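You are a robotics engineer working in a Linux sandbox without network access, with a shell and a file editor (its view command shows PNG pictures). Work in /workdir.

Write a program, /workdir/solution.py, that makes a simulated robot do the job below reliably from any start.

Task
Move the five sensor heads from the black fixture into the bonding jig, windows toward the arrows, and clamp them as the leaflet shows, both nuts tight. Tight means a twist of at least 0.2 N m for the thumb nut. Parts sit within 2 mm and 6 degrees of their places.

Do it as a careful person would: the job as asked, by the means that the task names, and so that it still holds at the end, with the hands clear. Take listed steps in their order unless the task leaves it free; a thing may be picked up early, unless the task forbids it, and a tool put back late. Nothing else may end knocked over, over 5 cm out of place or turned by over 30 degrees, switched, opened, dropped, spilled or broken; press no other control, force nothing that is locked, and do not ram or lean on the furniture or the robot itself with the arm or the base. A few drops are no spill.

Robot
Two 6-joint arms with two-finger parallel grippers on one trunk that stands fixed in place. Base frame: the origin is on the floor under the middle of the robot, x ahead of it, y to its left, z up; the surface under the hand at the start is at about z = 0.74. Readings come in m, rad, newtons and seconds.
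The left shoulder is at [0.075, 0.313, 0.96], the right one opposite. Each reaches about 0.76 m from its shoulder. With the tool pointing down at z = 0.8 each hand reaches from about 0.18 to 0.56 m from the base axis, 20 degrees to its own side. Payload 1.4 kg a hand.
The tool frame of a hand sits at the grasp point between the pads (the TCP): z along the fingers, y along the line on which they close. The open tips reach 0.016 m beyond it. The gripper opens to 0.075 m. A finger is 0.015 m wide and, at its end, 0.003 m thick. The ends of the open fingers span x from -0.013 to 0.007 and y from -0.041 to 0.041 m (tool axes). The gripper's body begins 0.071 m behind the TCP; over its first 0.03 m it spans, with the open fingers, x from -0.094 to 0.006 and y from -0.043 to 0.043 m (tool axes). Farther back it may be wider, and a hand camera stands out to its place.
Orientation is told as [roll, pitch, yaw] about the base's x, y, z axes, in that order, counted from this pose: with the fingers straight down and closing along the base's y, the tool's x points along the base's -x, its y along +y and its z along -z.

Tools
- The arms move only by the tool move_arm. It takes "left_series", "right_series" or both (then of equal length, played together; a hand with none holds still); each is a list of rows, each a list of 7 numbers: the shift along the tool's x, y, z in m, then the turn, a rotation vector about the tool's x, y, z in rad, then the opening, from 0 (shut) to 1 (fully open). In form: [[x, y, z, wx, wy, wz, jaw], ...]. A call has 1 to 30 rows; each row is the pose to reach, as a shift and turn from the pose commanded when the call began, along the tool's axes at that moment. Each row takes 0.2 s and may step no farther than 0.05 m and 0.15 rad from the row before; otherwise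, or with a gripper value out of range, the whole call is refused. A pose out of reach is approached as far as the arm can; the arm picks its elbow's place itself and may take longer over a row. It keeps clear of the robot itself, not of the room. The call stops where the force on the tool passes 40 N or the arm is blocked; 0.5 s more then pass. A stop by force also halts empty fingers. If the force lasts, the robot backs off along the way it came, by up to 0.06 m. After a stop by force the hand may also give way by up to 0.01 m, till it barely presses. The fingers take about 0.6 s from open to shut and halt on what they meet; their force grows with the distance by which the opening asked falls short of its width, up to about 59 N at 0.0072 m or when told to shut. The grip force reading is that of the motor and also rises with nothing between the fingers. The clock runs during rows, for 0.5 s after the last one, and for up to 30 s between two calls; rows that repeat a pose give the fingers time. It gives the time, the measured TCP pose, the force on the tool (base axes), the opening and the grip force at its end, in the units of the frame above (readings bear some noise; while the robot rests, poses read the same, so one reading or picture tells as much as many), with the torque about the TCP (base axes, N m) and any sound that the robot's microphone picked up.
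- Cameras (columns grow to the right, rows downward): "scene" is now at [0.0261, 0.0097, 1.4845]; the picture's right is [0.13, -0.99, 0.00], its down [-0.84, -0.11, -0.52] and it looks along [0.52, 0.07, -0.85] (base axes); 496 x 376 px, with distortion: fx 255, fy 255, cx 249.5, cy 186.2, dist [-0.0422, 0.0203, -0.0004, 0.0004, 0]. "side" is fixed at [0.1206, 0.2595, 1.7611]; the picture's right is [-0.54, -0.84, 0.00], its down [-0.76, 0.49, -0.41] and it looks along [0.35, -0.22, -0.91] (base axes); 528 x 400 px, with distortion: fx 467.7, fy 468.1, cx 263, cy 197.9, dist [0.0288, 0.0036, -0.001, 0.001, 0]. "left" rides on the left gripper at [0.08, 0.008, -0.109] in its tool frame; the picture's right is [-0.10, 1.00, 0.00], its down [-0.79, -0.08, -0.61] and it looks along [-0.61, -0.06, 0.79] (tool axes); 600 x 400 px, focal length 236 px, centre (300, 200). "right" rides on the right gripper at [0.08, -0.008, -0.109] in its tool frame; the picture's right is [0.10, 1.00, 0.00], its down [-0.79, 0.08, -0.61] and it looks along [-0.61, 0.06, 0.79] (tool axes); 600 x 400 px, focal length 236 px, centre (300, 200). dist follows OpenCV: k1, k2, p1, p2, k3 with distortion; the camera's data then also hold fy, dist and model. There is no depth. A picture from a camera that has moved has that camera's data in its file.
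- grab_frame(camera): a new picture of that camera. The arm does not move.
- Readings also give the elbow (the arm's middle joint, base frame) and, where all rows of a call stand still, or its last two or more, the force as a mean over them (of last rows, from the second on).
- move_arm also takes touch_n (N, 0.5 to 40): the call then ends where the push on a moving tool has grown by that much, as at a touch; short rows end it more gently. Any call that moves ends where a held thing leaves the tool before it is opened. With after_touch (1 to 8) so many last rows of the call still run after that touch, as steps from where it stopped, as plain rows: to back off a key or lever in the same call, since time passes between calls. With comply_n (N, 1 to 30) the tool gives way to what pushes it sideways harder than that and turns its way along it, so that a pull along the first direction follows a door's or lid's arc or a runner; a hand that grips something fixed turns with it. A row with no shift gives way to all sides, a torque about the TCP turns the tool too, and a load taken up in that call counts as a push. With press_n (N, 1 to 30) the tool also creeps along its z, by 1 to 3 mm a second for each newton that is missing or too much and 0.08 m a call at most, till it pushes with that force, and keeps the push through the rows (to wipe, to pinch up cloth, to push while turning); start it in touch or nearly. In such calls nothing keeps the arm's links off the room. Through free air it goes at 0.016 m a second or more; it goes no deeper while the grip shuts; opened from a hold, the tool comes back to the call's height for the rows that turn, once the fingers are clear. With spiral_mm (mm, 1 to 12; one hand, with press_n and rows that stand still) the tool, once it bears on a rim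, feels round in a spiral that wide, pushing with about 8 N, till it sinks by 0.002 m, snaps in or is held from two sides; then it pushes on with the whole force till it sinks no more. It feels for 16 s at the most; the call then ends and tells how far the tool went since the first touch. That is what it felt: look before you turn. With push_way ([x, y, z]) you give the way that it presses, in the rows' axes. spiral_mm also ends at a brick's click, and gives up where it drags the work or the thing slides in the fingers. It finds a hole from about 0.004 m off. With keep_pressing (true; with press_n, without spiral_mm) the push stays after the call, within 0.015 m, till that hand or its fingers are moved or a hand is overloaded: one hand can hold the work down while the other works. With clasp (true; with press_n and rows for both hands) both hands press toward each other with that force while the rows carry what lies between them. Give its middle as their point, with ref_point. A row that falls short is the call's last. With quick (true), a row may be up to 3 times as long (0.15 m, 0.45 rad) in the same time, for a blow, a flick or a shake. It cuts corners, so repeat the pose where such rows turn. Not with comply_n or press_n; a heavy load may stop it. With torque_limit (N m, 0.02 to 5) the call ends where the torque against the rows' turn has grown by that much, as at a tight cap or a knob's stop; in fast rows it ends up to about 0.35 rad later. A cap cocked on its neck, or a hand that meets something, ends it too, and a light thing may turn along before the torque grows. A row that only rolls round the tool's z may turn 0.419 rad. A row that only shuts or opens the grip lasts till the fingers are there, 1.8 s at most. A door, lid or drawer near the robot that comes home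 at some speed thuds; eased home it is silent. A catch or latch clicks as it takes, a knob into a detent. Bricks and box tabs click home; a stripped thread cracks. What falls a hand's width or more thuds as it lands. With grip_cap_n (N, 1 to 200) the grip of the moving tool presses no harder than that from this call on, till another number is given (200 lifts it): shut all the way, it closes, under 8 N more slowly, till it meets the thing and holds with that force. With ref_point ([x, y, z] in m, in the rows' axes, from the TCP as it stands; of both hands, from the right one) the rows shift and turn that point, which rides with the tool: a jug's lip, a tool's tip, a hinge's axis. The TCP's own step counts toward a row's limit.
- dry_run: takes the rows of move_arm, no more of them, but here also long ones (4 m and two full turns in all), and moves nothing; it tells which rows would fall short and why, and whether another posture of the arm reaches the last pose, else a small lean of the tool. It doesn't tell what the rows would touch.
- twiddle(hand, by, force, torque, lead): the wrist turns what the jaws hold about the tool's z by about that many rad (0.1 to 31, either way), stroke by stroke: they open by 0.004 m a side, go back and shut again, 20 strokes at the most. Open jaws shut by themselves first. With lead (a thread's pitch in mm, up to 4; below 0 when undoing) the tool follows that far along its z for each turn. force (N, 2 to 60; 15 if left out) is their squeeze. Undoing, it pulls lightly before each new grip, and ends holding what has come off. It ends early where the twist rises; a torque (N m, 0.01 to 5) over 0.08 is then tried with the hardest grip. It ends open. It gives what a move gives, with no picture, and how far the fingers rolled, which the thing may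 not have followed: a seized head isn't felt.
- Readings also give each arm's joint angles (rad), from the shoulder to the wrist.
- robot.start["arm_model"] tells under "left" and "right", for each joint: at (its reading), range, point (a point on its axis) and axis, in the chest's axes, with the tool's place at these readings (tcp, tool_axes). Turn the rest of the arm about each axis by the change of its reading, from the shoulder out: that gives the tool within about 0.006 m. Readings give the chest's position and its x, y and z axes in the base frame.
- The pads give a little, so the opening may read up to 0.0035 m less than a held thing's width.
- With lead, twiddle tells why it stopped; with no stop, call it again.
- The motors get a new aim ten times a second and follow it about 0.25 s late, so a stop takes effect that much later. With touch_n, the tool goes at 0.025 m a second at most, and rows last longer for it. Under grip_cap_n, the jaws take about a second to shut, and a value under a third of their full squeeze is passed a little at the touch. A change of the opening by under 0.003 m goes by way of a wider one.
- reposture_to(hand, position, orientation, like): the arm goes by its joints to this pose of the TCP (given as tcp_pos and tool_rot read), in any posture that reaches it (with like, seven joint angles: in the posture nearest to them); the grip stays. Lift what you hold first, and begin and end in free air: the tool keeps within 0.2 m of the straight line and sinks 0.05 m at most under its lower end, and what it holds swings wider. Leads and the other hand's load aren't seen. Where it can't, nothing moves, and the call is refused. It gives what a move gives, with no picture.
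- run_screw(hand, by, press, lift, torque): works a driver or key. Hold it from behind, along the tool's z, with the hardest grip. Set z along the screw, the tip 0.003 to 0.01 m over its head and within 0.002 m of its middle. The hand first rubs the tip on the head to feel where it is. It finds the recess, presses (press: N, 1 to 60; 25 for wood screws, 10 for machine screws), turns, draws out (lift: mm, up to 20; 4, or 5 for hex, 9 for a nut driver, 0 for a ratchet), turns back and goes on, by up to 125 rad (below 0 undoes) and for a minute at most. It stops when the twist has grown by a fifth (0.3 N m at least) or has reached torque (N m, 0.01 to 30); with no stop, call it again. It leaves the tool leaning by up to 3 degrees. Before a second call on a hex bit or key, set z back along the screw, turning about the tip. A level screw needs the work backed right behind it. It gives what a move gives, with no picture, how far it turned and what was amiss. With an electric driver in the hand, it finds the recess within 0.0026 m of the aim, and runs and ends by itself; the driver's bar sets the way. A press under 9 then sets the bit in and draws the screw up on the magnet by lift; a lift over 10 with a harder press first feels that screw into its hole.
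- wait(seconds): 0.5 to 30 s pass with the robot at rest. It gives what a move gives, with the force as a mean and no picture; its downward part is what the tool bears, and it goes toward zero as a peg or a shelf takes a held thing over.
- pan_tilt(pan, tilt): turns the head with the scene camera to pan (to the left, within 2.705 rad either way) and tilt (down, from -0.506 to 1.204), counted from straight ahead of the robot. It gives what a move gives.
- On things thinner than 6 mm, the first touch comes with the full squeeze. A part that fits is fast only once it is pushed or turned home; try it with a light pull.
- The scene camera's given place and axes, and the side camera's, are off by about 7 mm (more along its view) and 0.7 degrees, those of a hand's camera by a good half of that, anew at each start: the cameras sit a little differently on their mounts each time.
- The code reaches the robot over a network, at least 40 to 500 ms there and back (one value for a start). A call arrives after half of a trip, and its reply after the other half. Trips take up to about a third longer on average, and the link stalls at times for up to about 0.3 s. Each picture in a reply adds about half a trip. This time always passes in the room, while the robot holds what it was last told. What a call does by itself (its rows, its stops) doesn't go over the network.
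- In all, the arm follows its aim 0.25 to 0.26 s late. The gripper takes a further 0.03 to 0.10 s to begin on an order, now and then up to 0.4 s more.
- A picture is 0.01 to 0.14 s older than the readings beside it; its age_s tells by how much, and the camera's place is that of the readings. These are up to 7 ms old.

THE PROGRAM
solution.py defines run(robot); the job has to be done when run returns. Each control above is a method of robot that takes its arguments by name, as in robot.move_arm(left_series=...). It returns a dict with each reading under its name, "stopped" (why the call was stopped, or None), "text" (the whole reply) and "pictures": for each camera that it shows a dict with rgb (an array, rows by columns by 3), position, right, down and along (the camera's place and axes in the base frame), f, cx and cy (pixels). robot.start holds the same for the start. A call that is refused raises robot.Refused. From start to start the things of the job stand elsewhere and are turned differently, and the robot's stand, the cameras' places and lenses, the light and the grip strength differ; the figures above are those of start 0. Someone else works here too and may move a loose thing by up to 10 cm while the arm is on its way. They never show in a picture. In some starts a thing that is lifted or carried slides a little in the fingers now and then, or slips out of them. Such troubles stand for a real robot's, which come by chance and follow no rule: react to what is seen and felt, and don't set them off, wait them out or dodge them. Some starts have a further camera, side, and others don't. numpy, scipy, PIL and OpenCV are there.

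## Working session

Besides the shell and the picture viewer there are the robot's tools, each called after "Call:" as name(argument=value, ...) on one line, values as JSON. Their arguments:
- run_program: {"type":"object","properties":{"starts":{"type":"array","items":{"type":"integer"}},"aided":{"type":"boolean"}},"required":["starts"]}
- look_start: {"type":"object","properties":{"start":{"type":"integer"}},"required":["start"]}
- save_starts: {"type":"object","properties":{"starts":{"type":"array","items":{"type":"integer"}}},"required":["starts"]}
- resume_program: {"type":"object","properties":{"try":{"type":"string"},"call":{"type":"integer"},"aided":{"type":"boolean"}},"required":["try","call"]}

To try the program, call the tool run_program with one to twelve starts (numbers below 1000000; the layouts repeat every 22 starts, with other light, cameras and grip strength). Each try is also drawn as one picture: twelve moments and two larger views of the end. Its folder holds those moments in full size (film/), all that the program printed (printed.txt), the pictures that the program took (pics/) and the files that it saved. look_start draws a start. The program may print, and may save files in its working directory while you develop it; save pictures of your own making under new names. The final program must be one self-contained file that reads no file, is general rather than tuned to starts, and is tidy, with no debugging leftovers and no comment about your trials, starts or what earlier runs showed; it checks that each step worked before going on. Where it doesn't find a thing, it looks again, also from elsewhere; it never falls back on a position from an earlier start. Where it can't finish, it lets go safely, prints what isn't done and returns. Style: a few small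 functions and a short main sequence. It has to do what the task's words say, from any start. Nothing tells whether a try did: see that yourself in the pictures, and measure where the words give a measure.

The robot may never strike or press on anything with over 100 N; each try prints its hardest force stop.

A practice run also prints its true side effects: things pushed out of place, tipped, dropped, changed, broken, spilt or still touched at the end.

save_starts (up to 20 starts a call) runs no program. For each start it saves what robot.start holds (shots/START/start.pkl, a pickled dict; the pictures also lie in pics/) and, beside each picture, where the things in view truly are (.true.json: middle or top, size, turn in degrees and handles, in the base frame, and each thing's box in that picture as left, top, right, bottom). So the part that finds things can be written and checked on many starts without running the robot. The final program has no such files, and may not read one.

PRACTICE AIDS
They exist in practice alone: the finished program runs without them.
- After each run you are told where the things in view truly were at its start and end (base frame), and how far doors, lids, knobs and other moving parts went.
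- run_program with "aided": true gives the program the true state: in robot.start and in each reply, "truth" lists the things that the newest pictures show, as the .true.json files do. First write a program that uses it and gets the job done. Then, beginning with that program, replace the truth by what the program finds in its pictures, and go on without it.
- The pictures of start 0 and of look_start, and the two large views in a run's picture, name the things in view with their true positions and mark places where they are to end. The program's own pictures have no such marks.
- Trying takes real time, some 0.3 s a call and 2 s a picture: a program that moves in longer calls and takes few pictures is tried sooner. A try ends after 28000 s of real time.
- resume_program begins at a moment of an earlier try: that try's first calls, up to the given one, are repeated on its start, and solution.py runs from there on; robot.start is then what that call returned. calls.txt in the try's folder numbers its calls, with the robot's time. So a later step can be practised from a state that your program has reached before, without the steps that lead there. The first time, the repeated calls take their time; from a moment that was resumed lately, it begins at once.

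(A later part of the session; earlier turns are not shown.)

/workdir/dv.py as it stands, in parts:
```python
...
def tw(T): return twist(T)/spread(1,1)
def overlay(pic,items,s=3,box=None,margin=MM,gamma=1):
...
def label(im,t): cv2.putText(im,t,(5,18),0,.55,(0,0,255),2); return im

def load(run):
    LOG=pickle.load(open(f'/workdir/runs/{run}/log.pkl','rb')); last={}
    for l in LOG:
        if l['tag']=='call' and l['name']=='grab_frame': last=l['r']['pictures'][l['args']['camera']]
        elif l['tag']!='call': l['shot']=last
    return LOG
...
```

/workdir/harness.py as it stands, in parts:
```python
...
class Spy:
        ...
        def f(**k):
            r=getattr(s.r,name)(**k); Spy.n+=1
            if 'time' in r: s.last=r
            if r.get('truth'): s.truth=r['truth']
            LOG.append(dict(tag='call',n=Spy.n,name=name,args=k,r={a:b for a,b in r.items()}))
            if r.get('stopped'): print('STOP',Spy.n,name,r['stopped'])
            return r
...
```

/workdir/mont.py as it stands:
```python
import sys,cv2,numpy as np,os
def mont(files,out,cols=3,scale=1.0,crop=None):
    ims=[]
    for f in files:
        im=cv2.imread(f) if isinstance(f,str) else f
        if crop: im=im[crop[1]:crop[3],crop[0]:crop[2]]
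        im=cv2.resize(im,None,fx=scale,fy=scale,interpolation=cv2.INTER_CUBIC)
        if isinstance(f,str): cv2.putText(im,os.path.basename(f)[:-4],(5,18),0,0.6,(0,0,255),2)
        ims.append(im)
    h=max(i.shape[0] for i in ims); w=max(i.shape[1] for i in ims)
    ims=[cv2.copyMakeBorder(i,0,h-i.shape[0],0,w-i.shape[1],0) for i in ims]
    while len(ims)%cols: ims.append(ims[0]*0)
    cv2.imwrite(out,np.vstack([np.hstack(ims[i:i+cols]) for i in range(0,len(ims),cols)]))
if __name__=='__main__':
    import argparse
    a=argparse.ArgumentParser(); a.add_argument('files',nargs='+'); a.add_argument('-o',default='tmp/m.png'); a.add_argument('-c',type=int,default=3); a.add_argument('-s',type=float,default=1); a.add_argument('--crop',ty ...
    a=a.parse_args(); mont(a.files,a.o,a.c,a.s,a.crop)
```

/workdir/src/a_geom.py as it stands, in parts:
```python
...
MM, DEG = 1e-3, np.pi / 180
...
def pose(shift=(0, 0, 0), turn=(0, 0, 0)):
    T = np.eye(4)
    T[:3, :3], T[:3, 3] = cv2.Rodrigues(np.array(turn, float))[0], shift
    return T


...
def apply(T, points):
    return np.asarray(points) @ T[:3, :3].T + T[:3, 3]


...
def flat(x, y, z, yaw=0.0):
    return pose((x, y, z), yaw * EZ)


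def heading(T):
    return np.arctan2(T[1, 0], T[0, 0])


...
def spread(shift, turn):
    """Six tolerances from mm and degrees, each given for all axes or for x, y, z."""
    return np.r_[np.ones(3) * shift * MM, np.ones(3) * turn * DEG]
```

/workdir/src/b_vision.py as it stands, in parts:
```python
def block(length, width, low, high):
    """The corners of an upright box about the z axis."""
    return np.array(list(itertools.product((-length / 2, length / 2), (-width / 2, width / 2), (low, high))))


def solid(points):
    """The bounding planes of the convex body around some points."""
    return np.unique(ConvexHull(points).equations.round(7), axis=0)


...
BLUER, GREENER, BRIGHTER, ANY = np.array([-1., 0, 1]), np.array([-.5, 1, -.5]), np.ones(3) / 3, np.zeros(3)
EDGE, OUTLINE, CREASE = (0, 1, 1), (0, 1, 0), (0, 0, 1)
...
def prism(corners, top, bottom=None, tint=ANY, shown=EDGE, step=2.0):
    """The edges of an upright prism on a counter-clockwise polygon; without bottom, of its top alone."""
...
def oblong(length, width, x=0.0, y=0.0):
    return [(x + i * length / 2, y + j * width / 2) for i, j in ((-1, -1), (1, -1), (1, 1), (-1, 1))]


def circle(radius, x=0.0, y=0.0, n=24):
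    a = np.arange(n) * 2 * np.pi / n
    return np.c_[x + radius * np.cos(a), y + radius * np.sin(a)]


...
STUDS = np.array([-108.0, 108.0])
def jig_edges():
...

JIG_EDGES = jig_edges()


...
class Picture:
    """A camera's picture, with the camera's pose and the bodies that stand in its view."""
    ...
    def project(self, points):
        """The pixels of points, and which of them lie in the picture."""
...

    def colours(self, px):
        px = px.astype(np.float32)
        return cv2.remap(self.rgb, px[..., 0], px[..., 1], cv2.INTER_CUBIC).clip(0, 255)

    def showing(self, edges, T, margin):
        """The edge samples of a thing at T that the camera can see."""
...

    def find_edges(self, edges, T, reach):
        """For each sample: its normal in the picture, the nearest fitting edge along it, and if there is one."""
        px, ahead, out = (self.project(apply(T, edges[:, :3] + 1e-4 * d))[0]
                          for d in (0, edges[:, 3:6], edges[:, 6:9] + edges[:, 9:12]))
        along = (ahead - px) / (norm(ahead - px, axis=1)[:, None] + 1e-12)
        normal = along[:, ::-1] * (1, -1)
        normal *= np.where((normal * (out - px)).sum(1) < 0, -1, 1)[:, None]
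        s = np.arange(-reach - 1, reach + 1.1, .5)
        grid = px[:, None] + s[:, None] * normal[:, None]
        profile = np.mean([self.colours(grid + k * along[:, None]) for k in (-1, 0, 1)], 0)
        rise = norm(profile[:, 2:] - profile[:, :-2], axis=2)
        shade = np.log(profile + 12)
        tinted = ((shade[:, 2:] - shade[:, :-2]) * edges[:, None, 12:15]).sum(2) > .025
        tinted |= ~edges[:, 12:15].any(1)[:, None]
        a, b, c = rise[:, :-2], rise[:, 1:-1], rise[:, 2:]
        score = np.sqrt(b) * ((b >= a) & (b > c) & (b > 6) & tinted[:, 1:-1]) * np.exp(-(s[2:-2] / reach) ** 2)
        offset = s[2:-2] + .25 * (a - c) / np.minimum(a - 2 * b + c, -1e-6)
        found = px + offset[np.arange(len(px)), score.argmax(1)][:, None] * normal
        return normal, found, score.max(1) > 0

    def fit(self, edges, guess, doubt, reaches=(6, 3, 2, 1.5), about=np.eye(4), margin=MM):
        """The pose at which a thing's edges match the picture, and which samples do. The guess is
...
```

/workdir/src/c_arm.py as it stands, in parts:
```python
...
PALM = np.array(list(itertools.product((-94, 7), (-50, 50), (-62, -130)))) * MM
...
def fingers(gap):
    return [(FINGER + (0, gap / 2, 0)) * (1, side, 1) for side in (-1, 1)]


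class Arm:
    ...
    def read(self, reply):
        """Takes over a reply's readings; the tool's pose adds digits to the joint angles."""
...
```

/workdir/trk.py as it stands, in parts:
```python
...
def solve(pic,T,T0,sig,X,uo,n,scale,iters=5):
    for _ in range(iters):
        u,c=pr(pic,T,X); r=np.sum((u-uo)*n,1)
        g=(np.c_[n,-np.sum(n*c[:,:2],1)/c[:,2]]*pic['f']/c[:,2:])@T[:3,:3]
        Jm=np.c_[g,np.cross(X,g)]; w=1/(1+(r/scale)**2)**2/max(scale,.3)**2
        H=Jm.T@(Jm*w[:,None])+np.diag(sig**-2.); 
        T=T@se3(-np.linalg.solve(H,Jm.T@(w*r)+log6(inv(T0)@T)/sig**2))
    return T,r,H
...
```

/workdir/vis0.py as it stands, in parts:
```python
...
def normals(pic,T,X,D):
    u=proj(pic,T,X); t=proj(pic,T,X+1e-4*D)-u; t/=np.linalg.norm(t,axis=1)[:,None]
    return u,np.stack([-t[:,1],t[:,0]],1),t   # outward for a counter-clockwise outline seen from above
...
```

View /workdir/tmp/a.png

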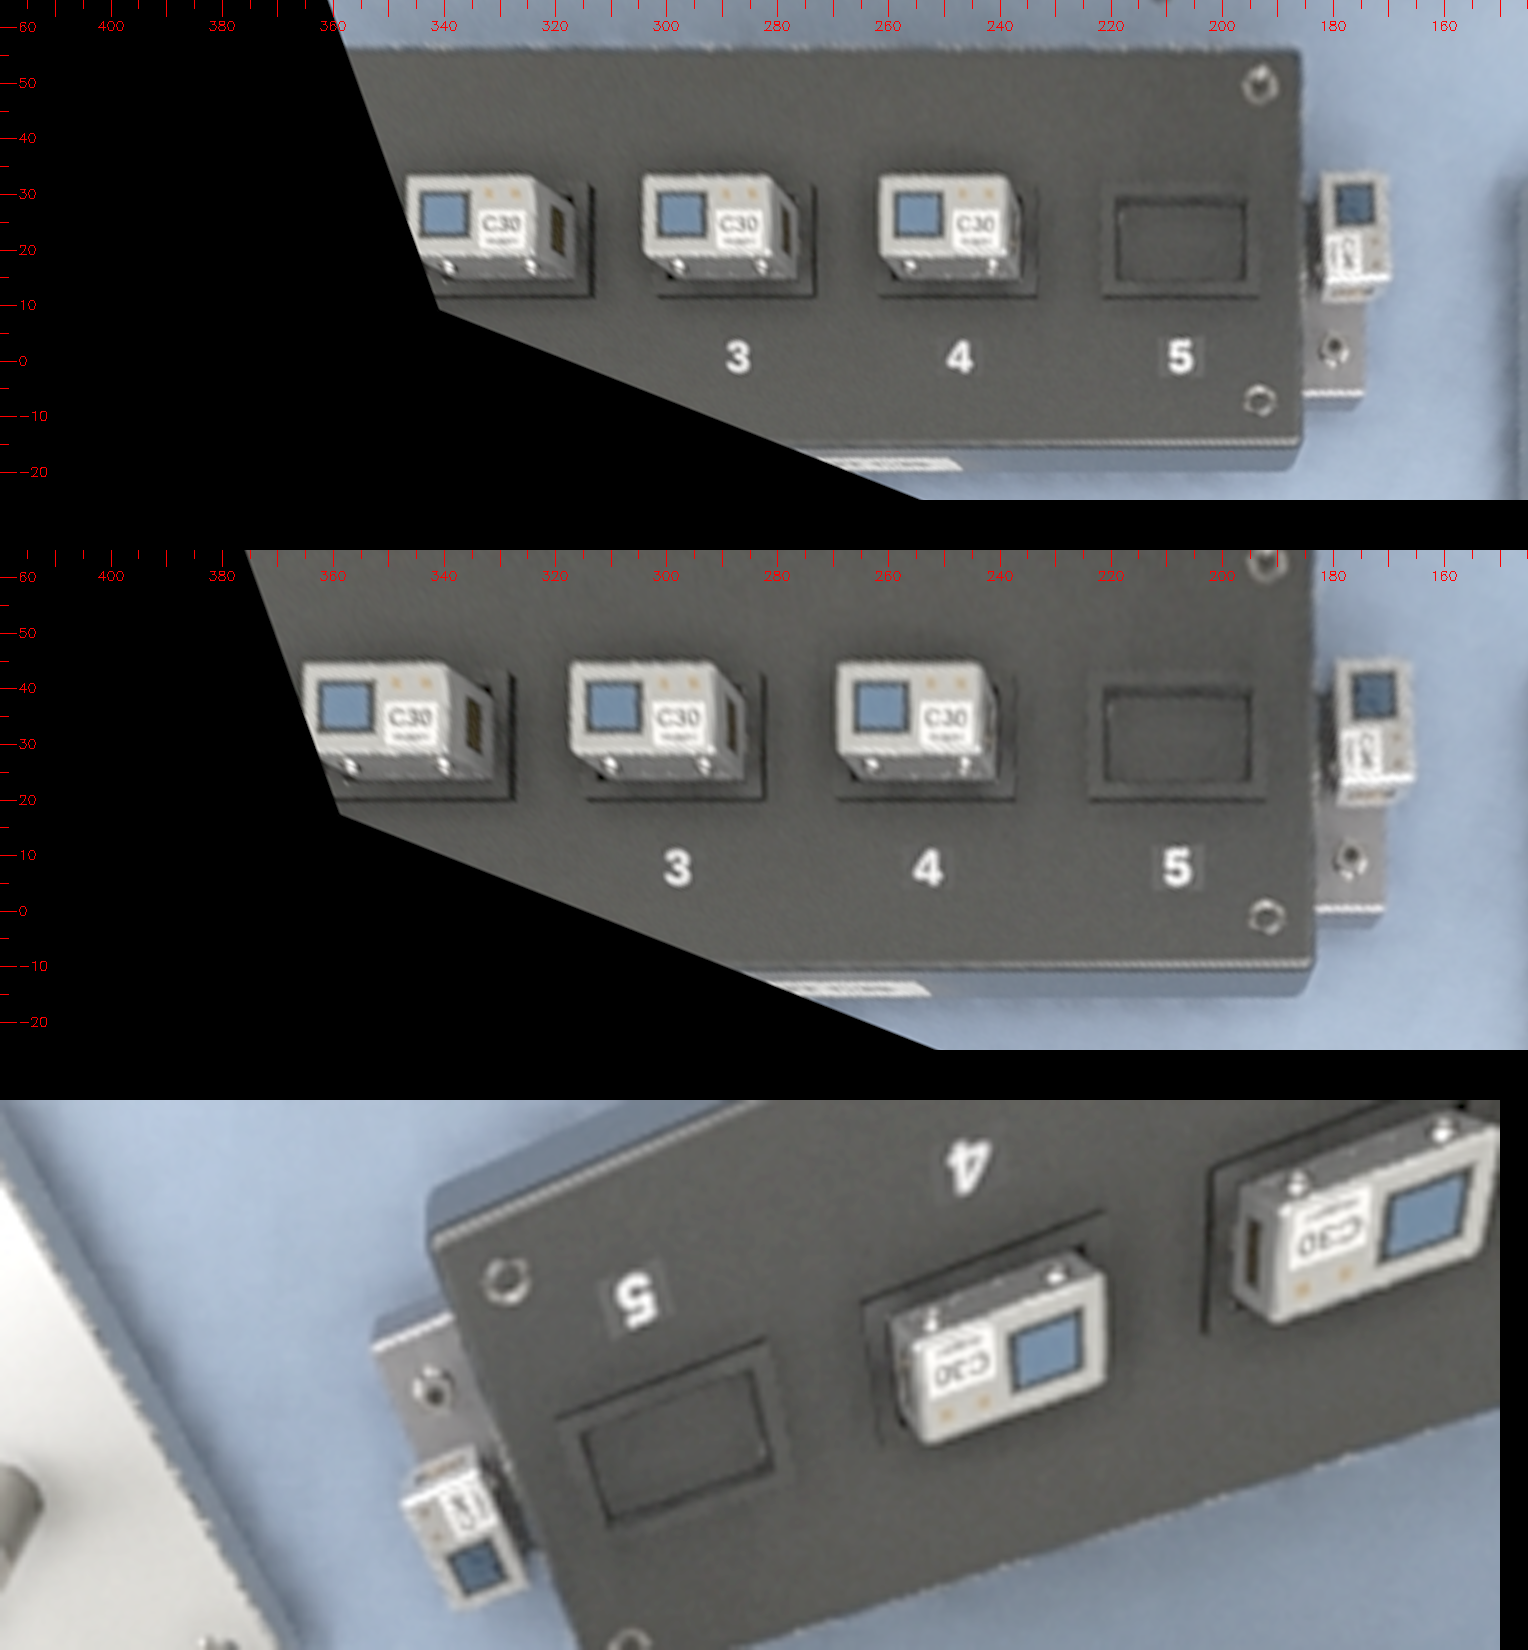

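```bash
cd /workdir && python3 - <<'EOF'
s=open('src/b_vision.py').read()
s=s.replace('''JIG_EDGES = jig_edges()
''','''def shaped(corners, top, bottom, tint, step=1.5):
    """The edges of a prism whose outline shows a change of tint and whose creases show any change."""
    return prism(corners, top, bottom, tint, OUTLINE, step) + prism(corners, top, None, ANY, CREASE, step)


class Kind:
    """A sort of thing: its size in mm, its edges, the turns that leave it alike, how high it is gripped."""

    def __init__(self, name, size, edges, turns, grip_height=3):
        self.name, self.size, self.edges = name, np.array(size) * MM, np.array(edges)
        self.turns, self.grip_height = np.arange(turns) * 2 * np.pi / turns, grip_height * MM
        self.corners = block(*self.size[:2], 0, self.size[2])


JIG_EDGES = jig_edges()
JIG_BLOCKS = [block(96, 270, -12, 0) * MM, block(36, 184, 0, 4) * MM,
              *((block(w, w, 0, top) + (0, y, 0)) * MM for y in STUDS for w, top in ((12, 22), (6, 43)))]
FIXTURE_EDGES = np.array(prism(oblong(70, 200), 22, tint=BLUER, shown=OUTLINE, step=3) +
                         prism(oblong(70, 200), 22, -12, BLUER, OUTLINE, 9))
FIXTURE_BLOCKS = [block(70, 200, -12, 22) * MM, block(40, 230, -12, 0) * MM]
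HEAD = Kind("sensor head", (21, 13, 10), prism(oblong(21, 13), 10, step=1.5) +
            prism(oblong(8.2, 8.0, -3.9), 10, tint=BRIGHTER, step=1.3), 1, 4.2)
PAD = Kind("pressure pad", (26, 18, 11), shaped(oblong(26, 18), 11, 0, BLUER), 2)
BAR = Kind("clamp bar", (240, 18, 11), shaped(oblong(240, 18), 11, 0, -GREENER, 3) +
           [row for x in STUDS for row in prism(circle(3.4, x, 0, 16), 11, tint=BRIGHTER)], 2)
NUT = Kind("thumb nut", (24.4, 24.4, 14), shaped(circle(12.2, n=40), 14, 4, BLUER) +
           prism(circle(3.2, n=12), 14, tint=BRIGHTER), 24, 4)
''')
s+='''
    def search(self, edges, guesses, span):
        """Slides each guess over the picture, up to span m, to where its edges meet the strongest ones."""
        shade = cv2.GaussianBlur(np.sqrt(self.rgb), (0, 0), .7)
        dx, dy = (cv2.Sobel(shade, cv2.CV_32F, *order) / 8 for order in ((1, 0), (0, 1)))
        r = 1 + int(span * self.focal[0] / norm(guesses[0][:3, 3] - self.camera[:3, 3]))
        maps, found = {}, []
        for T in guesses:
            seen = self.showing(edges, T, 0)
            if len(seen) < 10:
                continue
            px, normal = self.normals(seen, T)
            score = np.zeros((2 * r + 1, 2 * r + 1), np.float32)
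            for (u, v), k, tint in zip(px.round().astype(int), np.arctan2(*normal.T[::-1]) * 8 / np.pi, seen[:, 12:15]):
                key = (round(k) % 16, *tint)
                if key not in maps:
                    a = key[0] * np.pi / 8
                    across, along = dx * np.cos(a) + dy * np.sin(a), dy * np.cos(a) - dx * np.sin(a)
                    rise = norm(across, axis=2) * (across @ tint >= 0) - norm(along, axis=2)
                    maps[key] = np.pad(cv2.dilate(rise.clip(0, .5).astype(np.float32), None), r)
                score += maps[key][v:v + 2 * r + 1, u:u + 2 * r + 1]
            score = cv2.GaussianBlur(score, (0, 0), .8)
            shift = np.array(np.unravel_index(score.argmax(), score.shape))[::-1] - r
            middle = apply(T, seen[:, :3]).mean(0)
            moved = self.ground(self.project(middle)[0] + shift, middle[2]) - middle
            found.append((score.max() / len(seen), pose(moved) @ T))
        return [T for _, T in sorted(found, key=lambda item: -item[0])]
'''
s=s.replace('''    def find_edges(self, edges, T, reach):
        """For each sample: its normal in the picture, the nearest fitting edge along it, and if there is one."""
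        px, ahead, out = (self.project(apply(T, edges[:, :3] + 1e-4 * d))[0]
                          for d in (0, edges[:, 3:6], edges[:, 6:9] + edges[:, 9:12]))
        along = (ahead - px) / (norm(ahead - px, axis=1)[:, None] + 1e-12)
        normal = along[:, ::-1] * (1, -1)
        normal *= np.where((normal * (out - px)).sum(1) < 0, -1, 1)[:, None]
        s = np.arange(-reach - 1, reach + 1.1, .5)
''','''    def normals(self, edges, T):
        """The pixels of edge samples, and the way out across the edge at each."""
        px, ahead, out = (self.project(apply(T, edges[:, :3] + 1e-4 * d))[0]
                          for d in (0, edges[:, 3:6], edges[:, 6:9] + edges[:, 9:12]))
        normal = (ahead - px)[:, ::-1] * (1, -1) / (norm(ahead - px, axis=1)[:, None] + 1e-12)
        return px, normal * np.where((normal * (out - px)).sum(1) < 0, -1, 1)[:, None]

    def find_edges(self, edges, T, reach):
        """For each sample: its normal in the picture, the nearest fitting edge along it, and if there is one."""
        px, normal = self.normals(edges, T)
        along, s = normal[:, ::-1] * (1, -1), np.arange(-reach - 1, reach + 1.1, .5)
''')
s=s.replace('''    def colours(self, px):''','''    def ground(self, px, height):
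        """The point at some height that a pixel shows."""
        ray = self.camera[:3, :3] @ np.r_[(px - self.centre) / self.focal, 1]
        return self.camera[:3, 3] + ray * (height - self.camera[2, 3]) / min(ray[2], -1e-3)

    def colours(self, px):''')
open('src/b_vision.py','w').write(s)
EOF
cat > tmp/r13.py <<'EOF'
exec(open('dv.py').read())
D=pickle.load(open('tmp/D.pkl','rb')); K={k.name:k for k in(HEAD,PAD,NUT,BAR)}; rng=np.random.default_rng(0); R={}; bad=[]
for s,d in D.items():
    if s==37: continue
    for v in d['views']:
        k=K[v['what']]; P=v['P']; hand=[solid(apply(v['tool'],pts)) for pts in (*fingers(v['gap']),PALM)]
        p=Picture(v['shot'],v['cam'],hand); t0=time.time()
        c=P[:3,3]+np.r_[rng.uniform(-.007,.007,2),0]
        yaws=[heading(P)+a*DEG+rng.uniform(-.03,.03) for a in(-4,-2,0,2,4)] if k is BAR else [0] if k is NUT else np.arange(0,360/len(k.turns),12)*DEG+rng.uniform(0,.2)
        fits=[p.fit(k.edges,T,spread(np.array([5,5,.3]),np.array([.5,.5,10])),(3,2,1.5,1.5)) for T in p.search(k.edges,[flat(*c,y) for y in yaws],.016)[:5]]
        if not fits: print(s,k.name,'none'); continue
        fits.sort(key=lambda f:-f[1].mean()); T,m=fits[0]
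        e=tw(inv(flat(*P[:3,3]))@T); e[5]=((heading(T)-heading(P)+np.pi/len(k.turns))%(2*np.pi/len(k.turns))-np.pi/len(k.turns))/DEG
        second=max([f[1].mean() for f in fits if np.cos(heading(f[0])-heading(T))<.9]+[0])
        T2,m2=p.fit(k.edges,T,spread(8,np.array([.5,.5,10])),(2,1.5,1.5))
        R.setdefault(k.name,[]).append([*e[[0,1,5]],m.mean(),second,(T2[2,3]-P[2,3])*1000,v['fixed'],time.time()-t0])
        if norm(e[:2])>3.5 or m.mean()<.65 or (abs(e[5])>3 and k is not NUT): print(s,k.name,e.round(1),m.mean().round(2),v['fixed']); bad.append(label(overlay(p,[(k.edges,T)],3,(100,80)),f'{s}'))
for n,r in R.items():
    r=np.array(r)
    for f in(0,1):
        x=r[r[:,6]==f]
        if len(x): print(n,f,len(x),'mean',x.mean(0).round(2),'sd',x.std(0).round(2)[:6],'minshare',x[:,3].min().round(2),'margin',(x[:,3]-x[:,4]).min().round(2))
if bad: mont(bad[:20],'tmp/a.png',5)
EOF
python3 tmp/r13.py
```

```text
22 pressure pad [-0.4 -4.9 -0.   0.4  0.4  0.5] 0.99 False
23 pressure pad [-3.3 -3.3 -0.1 -0.2 -0.1  0. ] 0.96 False
24 pressure pad [ 0.   0.6 -0.1 -0.3  0.2 -3.3] 0.93 True
27 pressure pad [-2.4 -3.9 -0.3 -0.1 -0.  -0.4] 0.96 False
27 pressure pad [-2.7 -2.9 -0.2  0.2 -0.   0.2] 0.96 False
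28 pressure pad [-5.3 -6.5 -0.1  0.   0.4  0.2] 0.99 False
28 pressure pad [-3.5 -4.4 -0.2 -0.2 -0.3  0.2] 0.95 False
28 pressure pad [-3.7 -3.8 -0.3 -0.3  0.   0. ] 0.94 False
28 pressure pad [-0.5 -6.2 -0.2 -0.1 -0.2 -0.5] 0.97 True
28 pressure pad [16.7 -4.4  0.   0.   0.  19. ] 0.0 True
29 pressure pad [ 1.1 -4.  -0.  -0.2 -0.5  1. ] 0.95 False
30 pressure pad [-7.9 -1.4 -0.2  0.1 -0.  -0.5] 0.77 False
30 thumb nut [-5.2 -1.   0.  -0.1 -0.3  5.3] 0.84 False
30 thumb nut [-3.5 -3.9  0.   0.1 -0.1 -6.1] 0.75 False
31 thumb nut [-1.6 -5.7 -0.   0.1 -0.   2.4] 0.55 False
31 pressure pad [-1.4 -3.9 -0.2 -0.3 -0.1  0.1] 0.88 False
32 pressure pad [ 1.8 -3.1 -0.1 -0.2 -0.1  0.4] 1.0 False
33 thumb nut [-3.3 -4.5  0.  -0.1 -0.3  0.6] 0.95 False
33 pressure pad [-1.9 -5.2 -0.3 -0.2  0.2 -0.1] 0.88 False
33 thumb nut [-2.5 -3.7  0.  -0.1 -0.3 -6.8] 0.95 False
33 pressure pad [-0.8 -4.3 -0.2 -0.1  0.1  0.2] 0.96 False
34 thumb nut [-2.1 -3.2  0.1 -0.1 -0.2 -7.3] 0.96 False
34 sensor head [-8.9  2.8 -0.1 -0.2  0.2 -0.3] 0.99 False
34 sensor head [ 1.6  3.7  0.1  0.1  0.  -0.2] 1.0 False
36 pressure pad [-2.8 -3.1 -0.  -0.2  0.3 -0.1] 0.97 False
36 pressure pad [-3.8 -2.7 -0.1 -0.3 -0.4  0.6] 0.98 False
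36 pressure pad [-3.8 -1.2 -0.1  0.2 -0.5 -0.2] 1.0 False
38 pressure pad [ 1.4 -3.5 -0.1 -0.3 -0.  -0.3] 0.9 True
39 pressure pad [ 20.3  13.2  -0.    0.    0.  -41.2] 0.0 False
39 thumb nut [ 0.4 -3.7  0.1  0.  -0.1  2. ] 0.83 True
40 pressure pad [-0.  -6.  -0.1 -0.6 -0.2 -0.3] 0.91 False
40 thumb nut [-2.9 -2.6  0.   0.  -0.1  1.2] 0.72 False
41 pressure pad [ 5.4 -6.3  0.1 -0.4 -0.1 -0.3] 0.99 False
41 pressure pad [-0.6 -4.  -0.1 -0.2 -0.1  0.6] 0.93 False
41 sensor head [-0.9  3.9  0.  -0.   0.1  0.4] 0.96 False
42 thumb nut [ 0.5 -3.9  0.  -0.2  0.3 -4. ] 0.94 False
42 clamp bar [ 6.   0.7 -0.1  0.4 -1.2 -0.1] 0.99 False
43 pressure pad [-0.9 -4.6 -0.2 -0.2 -0.2  0.6] 0.97 False
43 pressure pad [-0.6 -4.6 -0.1 -0.2  0.1 -0.3] 0.89 False
43 thumb nut [-2.5 -3.2 -0.   0.  -0.2 -3.1] 0.77 False
43 clamp bar [ 4.6  0.2 -0.2  0.  -0.8 -0.9] 0.79 False
pressure pad 0 39 mean [-0.45 -2.62 -0.95  0.91  0.33 -1.73  0.    0.53] sd [4.05 3.05 6.54 0.16 0.24 1.15] minshare 0.0 margin 0.0
pressure pad 1 66 mean [ 0.44 -0.43  0.19  0.93  0.36 -1.39  1.    0.54] sd [2.06 1.19 2.41 0.13 0.33 0.95] minshare 0.0 margin 0.0
thumb nut 0 17 mean [-1.67 -2.76 -1.5   0.85  0.    1.51  0.    0.66] sd [1.51 1.48 3.8  0.11 0.   1.4 ] minshare 0.55 margin 0.55
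thumb nut 1 25 mean [-0.43 -0.68 -0.37  0.85  0.    1.99  1.    0.7 ] sd [0.63 0.98 4.03 0.06 0.   1.25] minshare 0.75 margin 0.75
sensor head 0 22 mean [-0.56  1.5  -0.41  0.98  0.8   1.77  0.    0.68] sd [2.03 1.07 0.43 0.02 0.1  1.76] minshare 0.91 margin 0.07
sensor head 1 20 mean [-0.09  0.33 -0.44  0.99  0.84  1.7   1.    0.68] sd [0.13 0.17 0.22 0.01 0.05 1.46] minshare 0.99 margin 0.06
clamp bar 0 4 mean [ 2.53  0.98 -0.35  0.91  0.   -1.46  0.    0.48] sd [2.79 0.72 0.49 0.07 0.   1.01] minshare 0.79 margin 0.79
clamp bar 1 17 mean [ 0.13 -0.28 -0.12  0.87  0.   -1.6   1.    0.57] sd [0.58 0.58 0.42 0.11 0.   1.65] minshare 0.67 margin 0.67
```

```bash
cd /workdir && cat > tmp/r14.py <<'EOF'
exec(open('dv.py').read())
from scipy.optimize import least_squares
D=pickle.load(open('tmp/D.pkl','rb'))
mk={'pressure pad':(lambda l,w,h,b:shaped(oblong(l,w),h,b,BLUER),[26,18,11,0]),
 'thumb nut':(lambda r,h,b,q,r2:shaped(circle(r,n=40),h,b,BLUER)+prism(circle(q,n=12),h,tint=BRIGHTER),[12.2,14,4,3.2,0]),
 'sensor head':(lambda l,w,a,b,c,h:prism(oblong(l,w),10,step=1.45)+prism(oblong(a,b,c),h,tint=BRIGHTER,step=1.25),[21,13,8.2,8,-3.9,10]),
 'clamp bar':(lambda l,w,h,b,r,x:shaped(oblong(l,w),h,b,-GREENER,3.1)+[row for u in(-x,x) for row in prism(circle(r,u,0,16),h,tint=BRIGHTER)],[240,18,11,0,3.4,108])}
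for name,(f,p0) in mk.items():
    p0=np.array(p0,float)+.01; E0=np.array(f(*p0)); dE=[(np.array(f(*(p0+.005*e)))-E0)[:,:3]/.005 for e in np.eye(len(p0))]
    E=np.c_[E0,np.arange(len(E0))]; H=np.eye(len(p0))*4; g=np.zeros(len(p0)); rs=[]
    for s,d in D.items():
        for v in d['views']:
            if s==37 or v['what']!=name or not v['fixed']: continue
            P=v['P'].copy(); P[2,3]=min((-.012,-.008,.022,0.),key=lambda z:abs(z-P[2,3]))
            p=Picture(v['shot'],v['cam'],[solid(apply(v['tool'],pts)) for pts in (*fingers(v['gap']),PALM)])
            T,m=p.fit(E,P,spread(np.array([3,3,.01]),np.array([.01,.01,3])),(3,3,2,1.5))
            if m.mean()<.7 or norm(T[:2,3]-P[:2,3])>.002: continue
            seen=p.showing(E,T,MM); n,found,good=p.find_edges(seen,T,1.5); idx=seen[:,-1].astype(int)
            res=lambda T,X:((p.project(apply(T,X))[0]-found)*n).sum(1)
            r=res(T,seen[:,:3]); w=good/(1+(r/.4)**2)
            Jp=np.array([(res(T@pose(e[:3]*1e-5,e[3:]*1e-5),seen[:,:3])-r)/1e-5 for e in np.eye(6)[[0,1,5]]]).T*w[:,None]
            Jd=np.array([(res(T,seen[:,:3]+x[idx]*.01)-r)/.01 for x in dE]).T*w[:,None]
            N=np.eye(len(r))-Jp@np.linalg.pinv(Jp,1e-2 if name=='thumb nut' else 1e-6); Jd=N@Jd; H+=Jd.T@Jd; g+=Jd.T@(N@(r*w)); rs.append((r*w).std())
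    print(name,len(rs),np.mean(rs).round(2),(p0-np.linalg.solve(H,g)).round(2),(np.sqrt(np.diag(inv(H)))*.3).round(2))
EOF
python3 tmp/r14.py
```

```text
pressure pad 59 0.11 [25.94 17.98 10.8   0.19] [0.02 0.02 0.1  0.11]
thumb nut 21 0.14 [12.32 13.79  4.23  3.19  0.01] [0.02 0.11 0.11 0.02 0.15]
sensor head 20 0.12 [21.11 13.05  8.49  7.93 -3.97 10.38] [0.03 0.02 0.04 0.04 0.03 0.05]
clamp bar 12 0.12 [240.1   17.99  10.73   0.48   3.45 108.16] [0.11 0.02 0.07 0.09 0.02 0.05]
```

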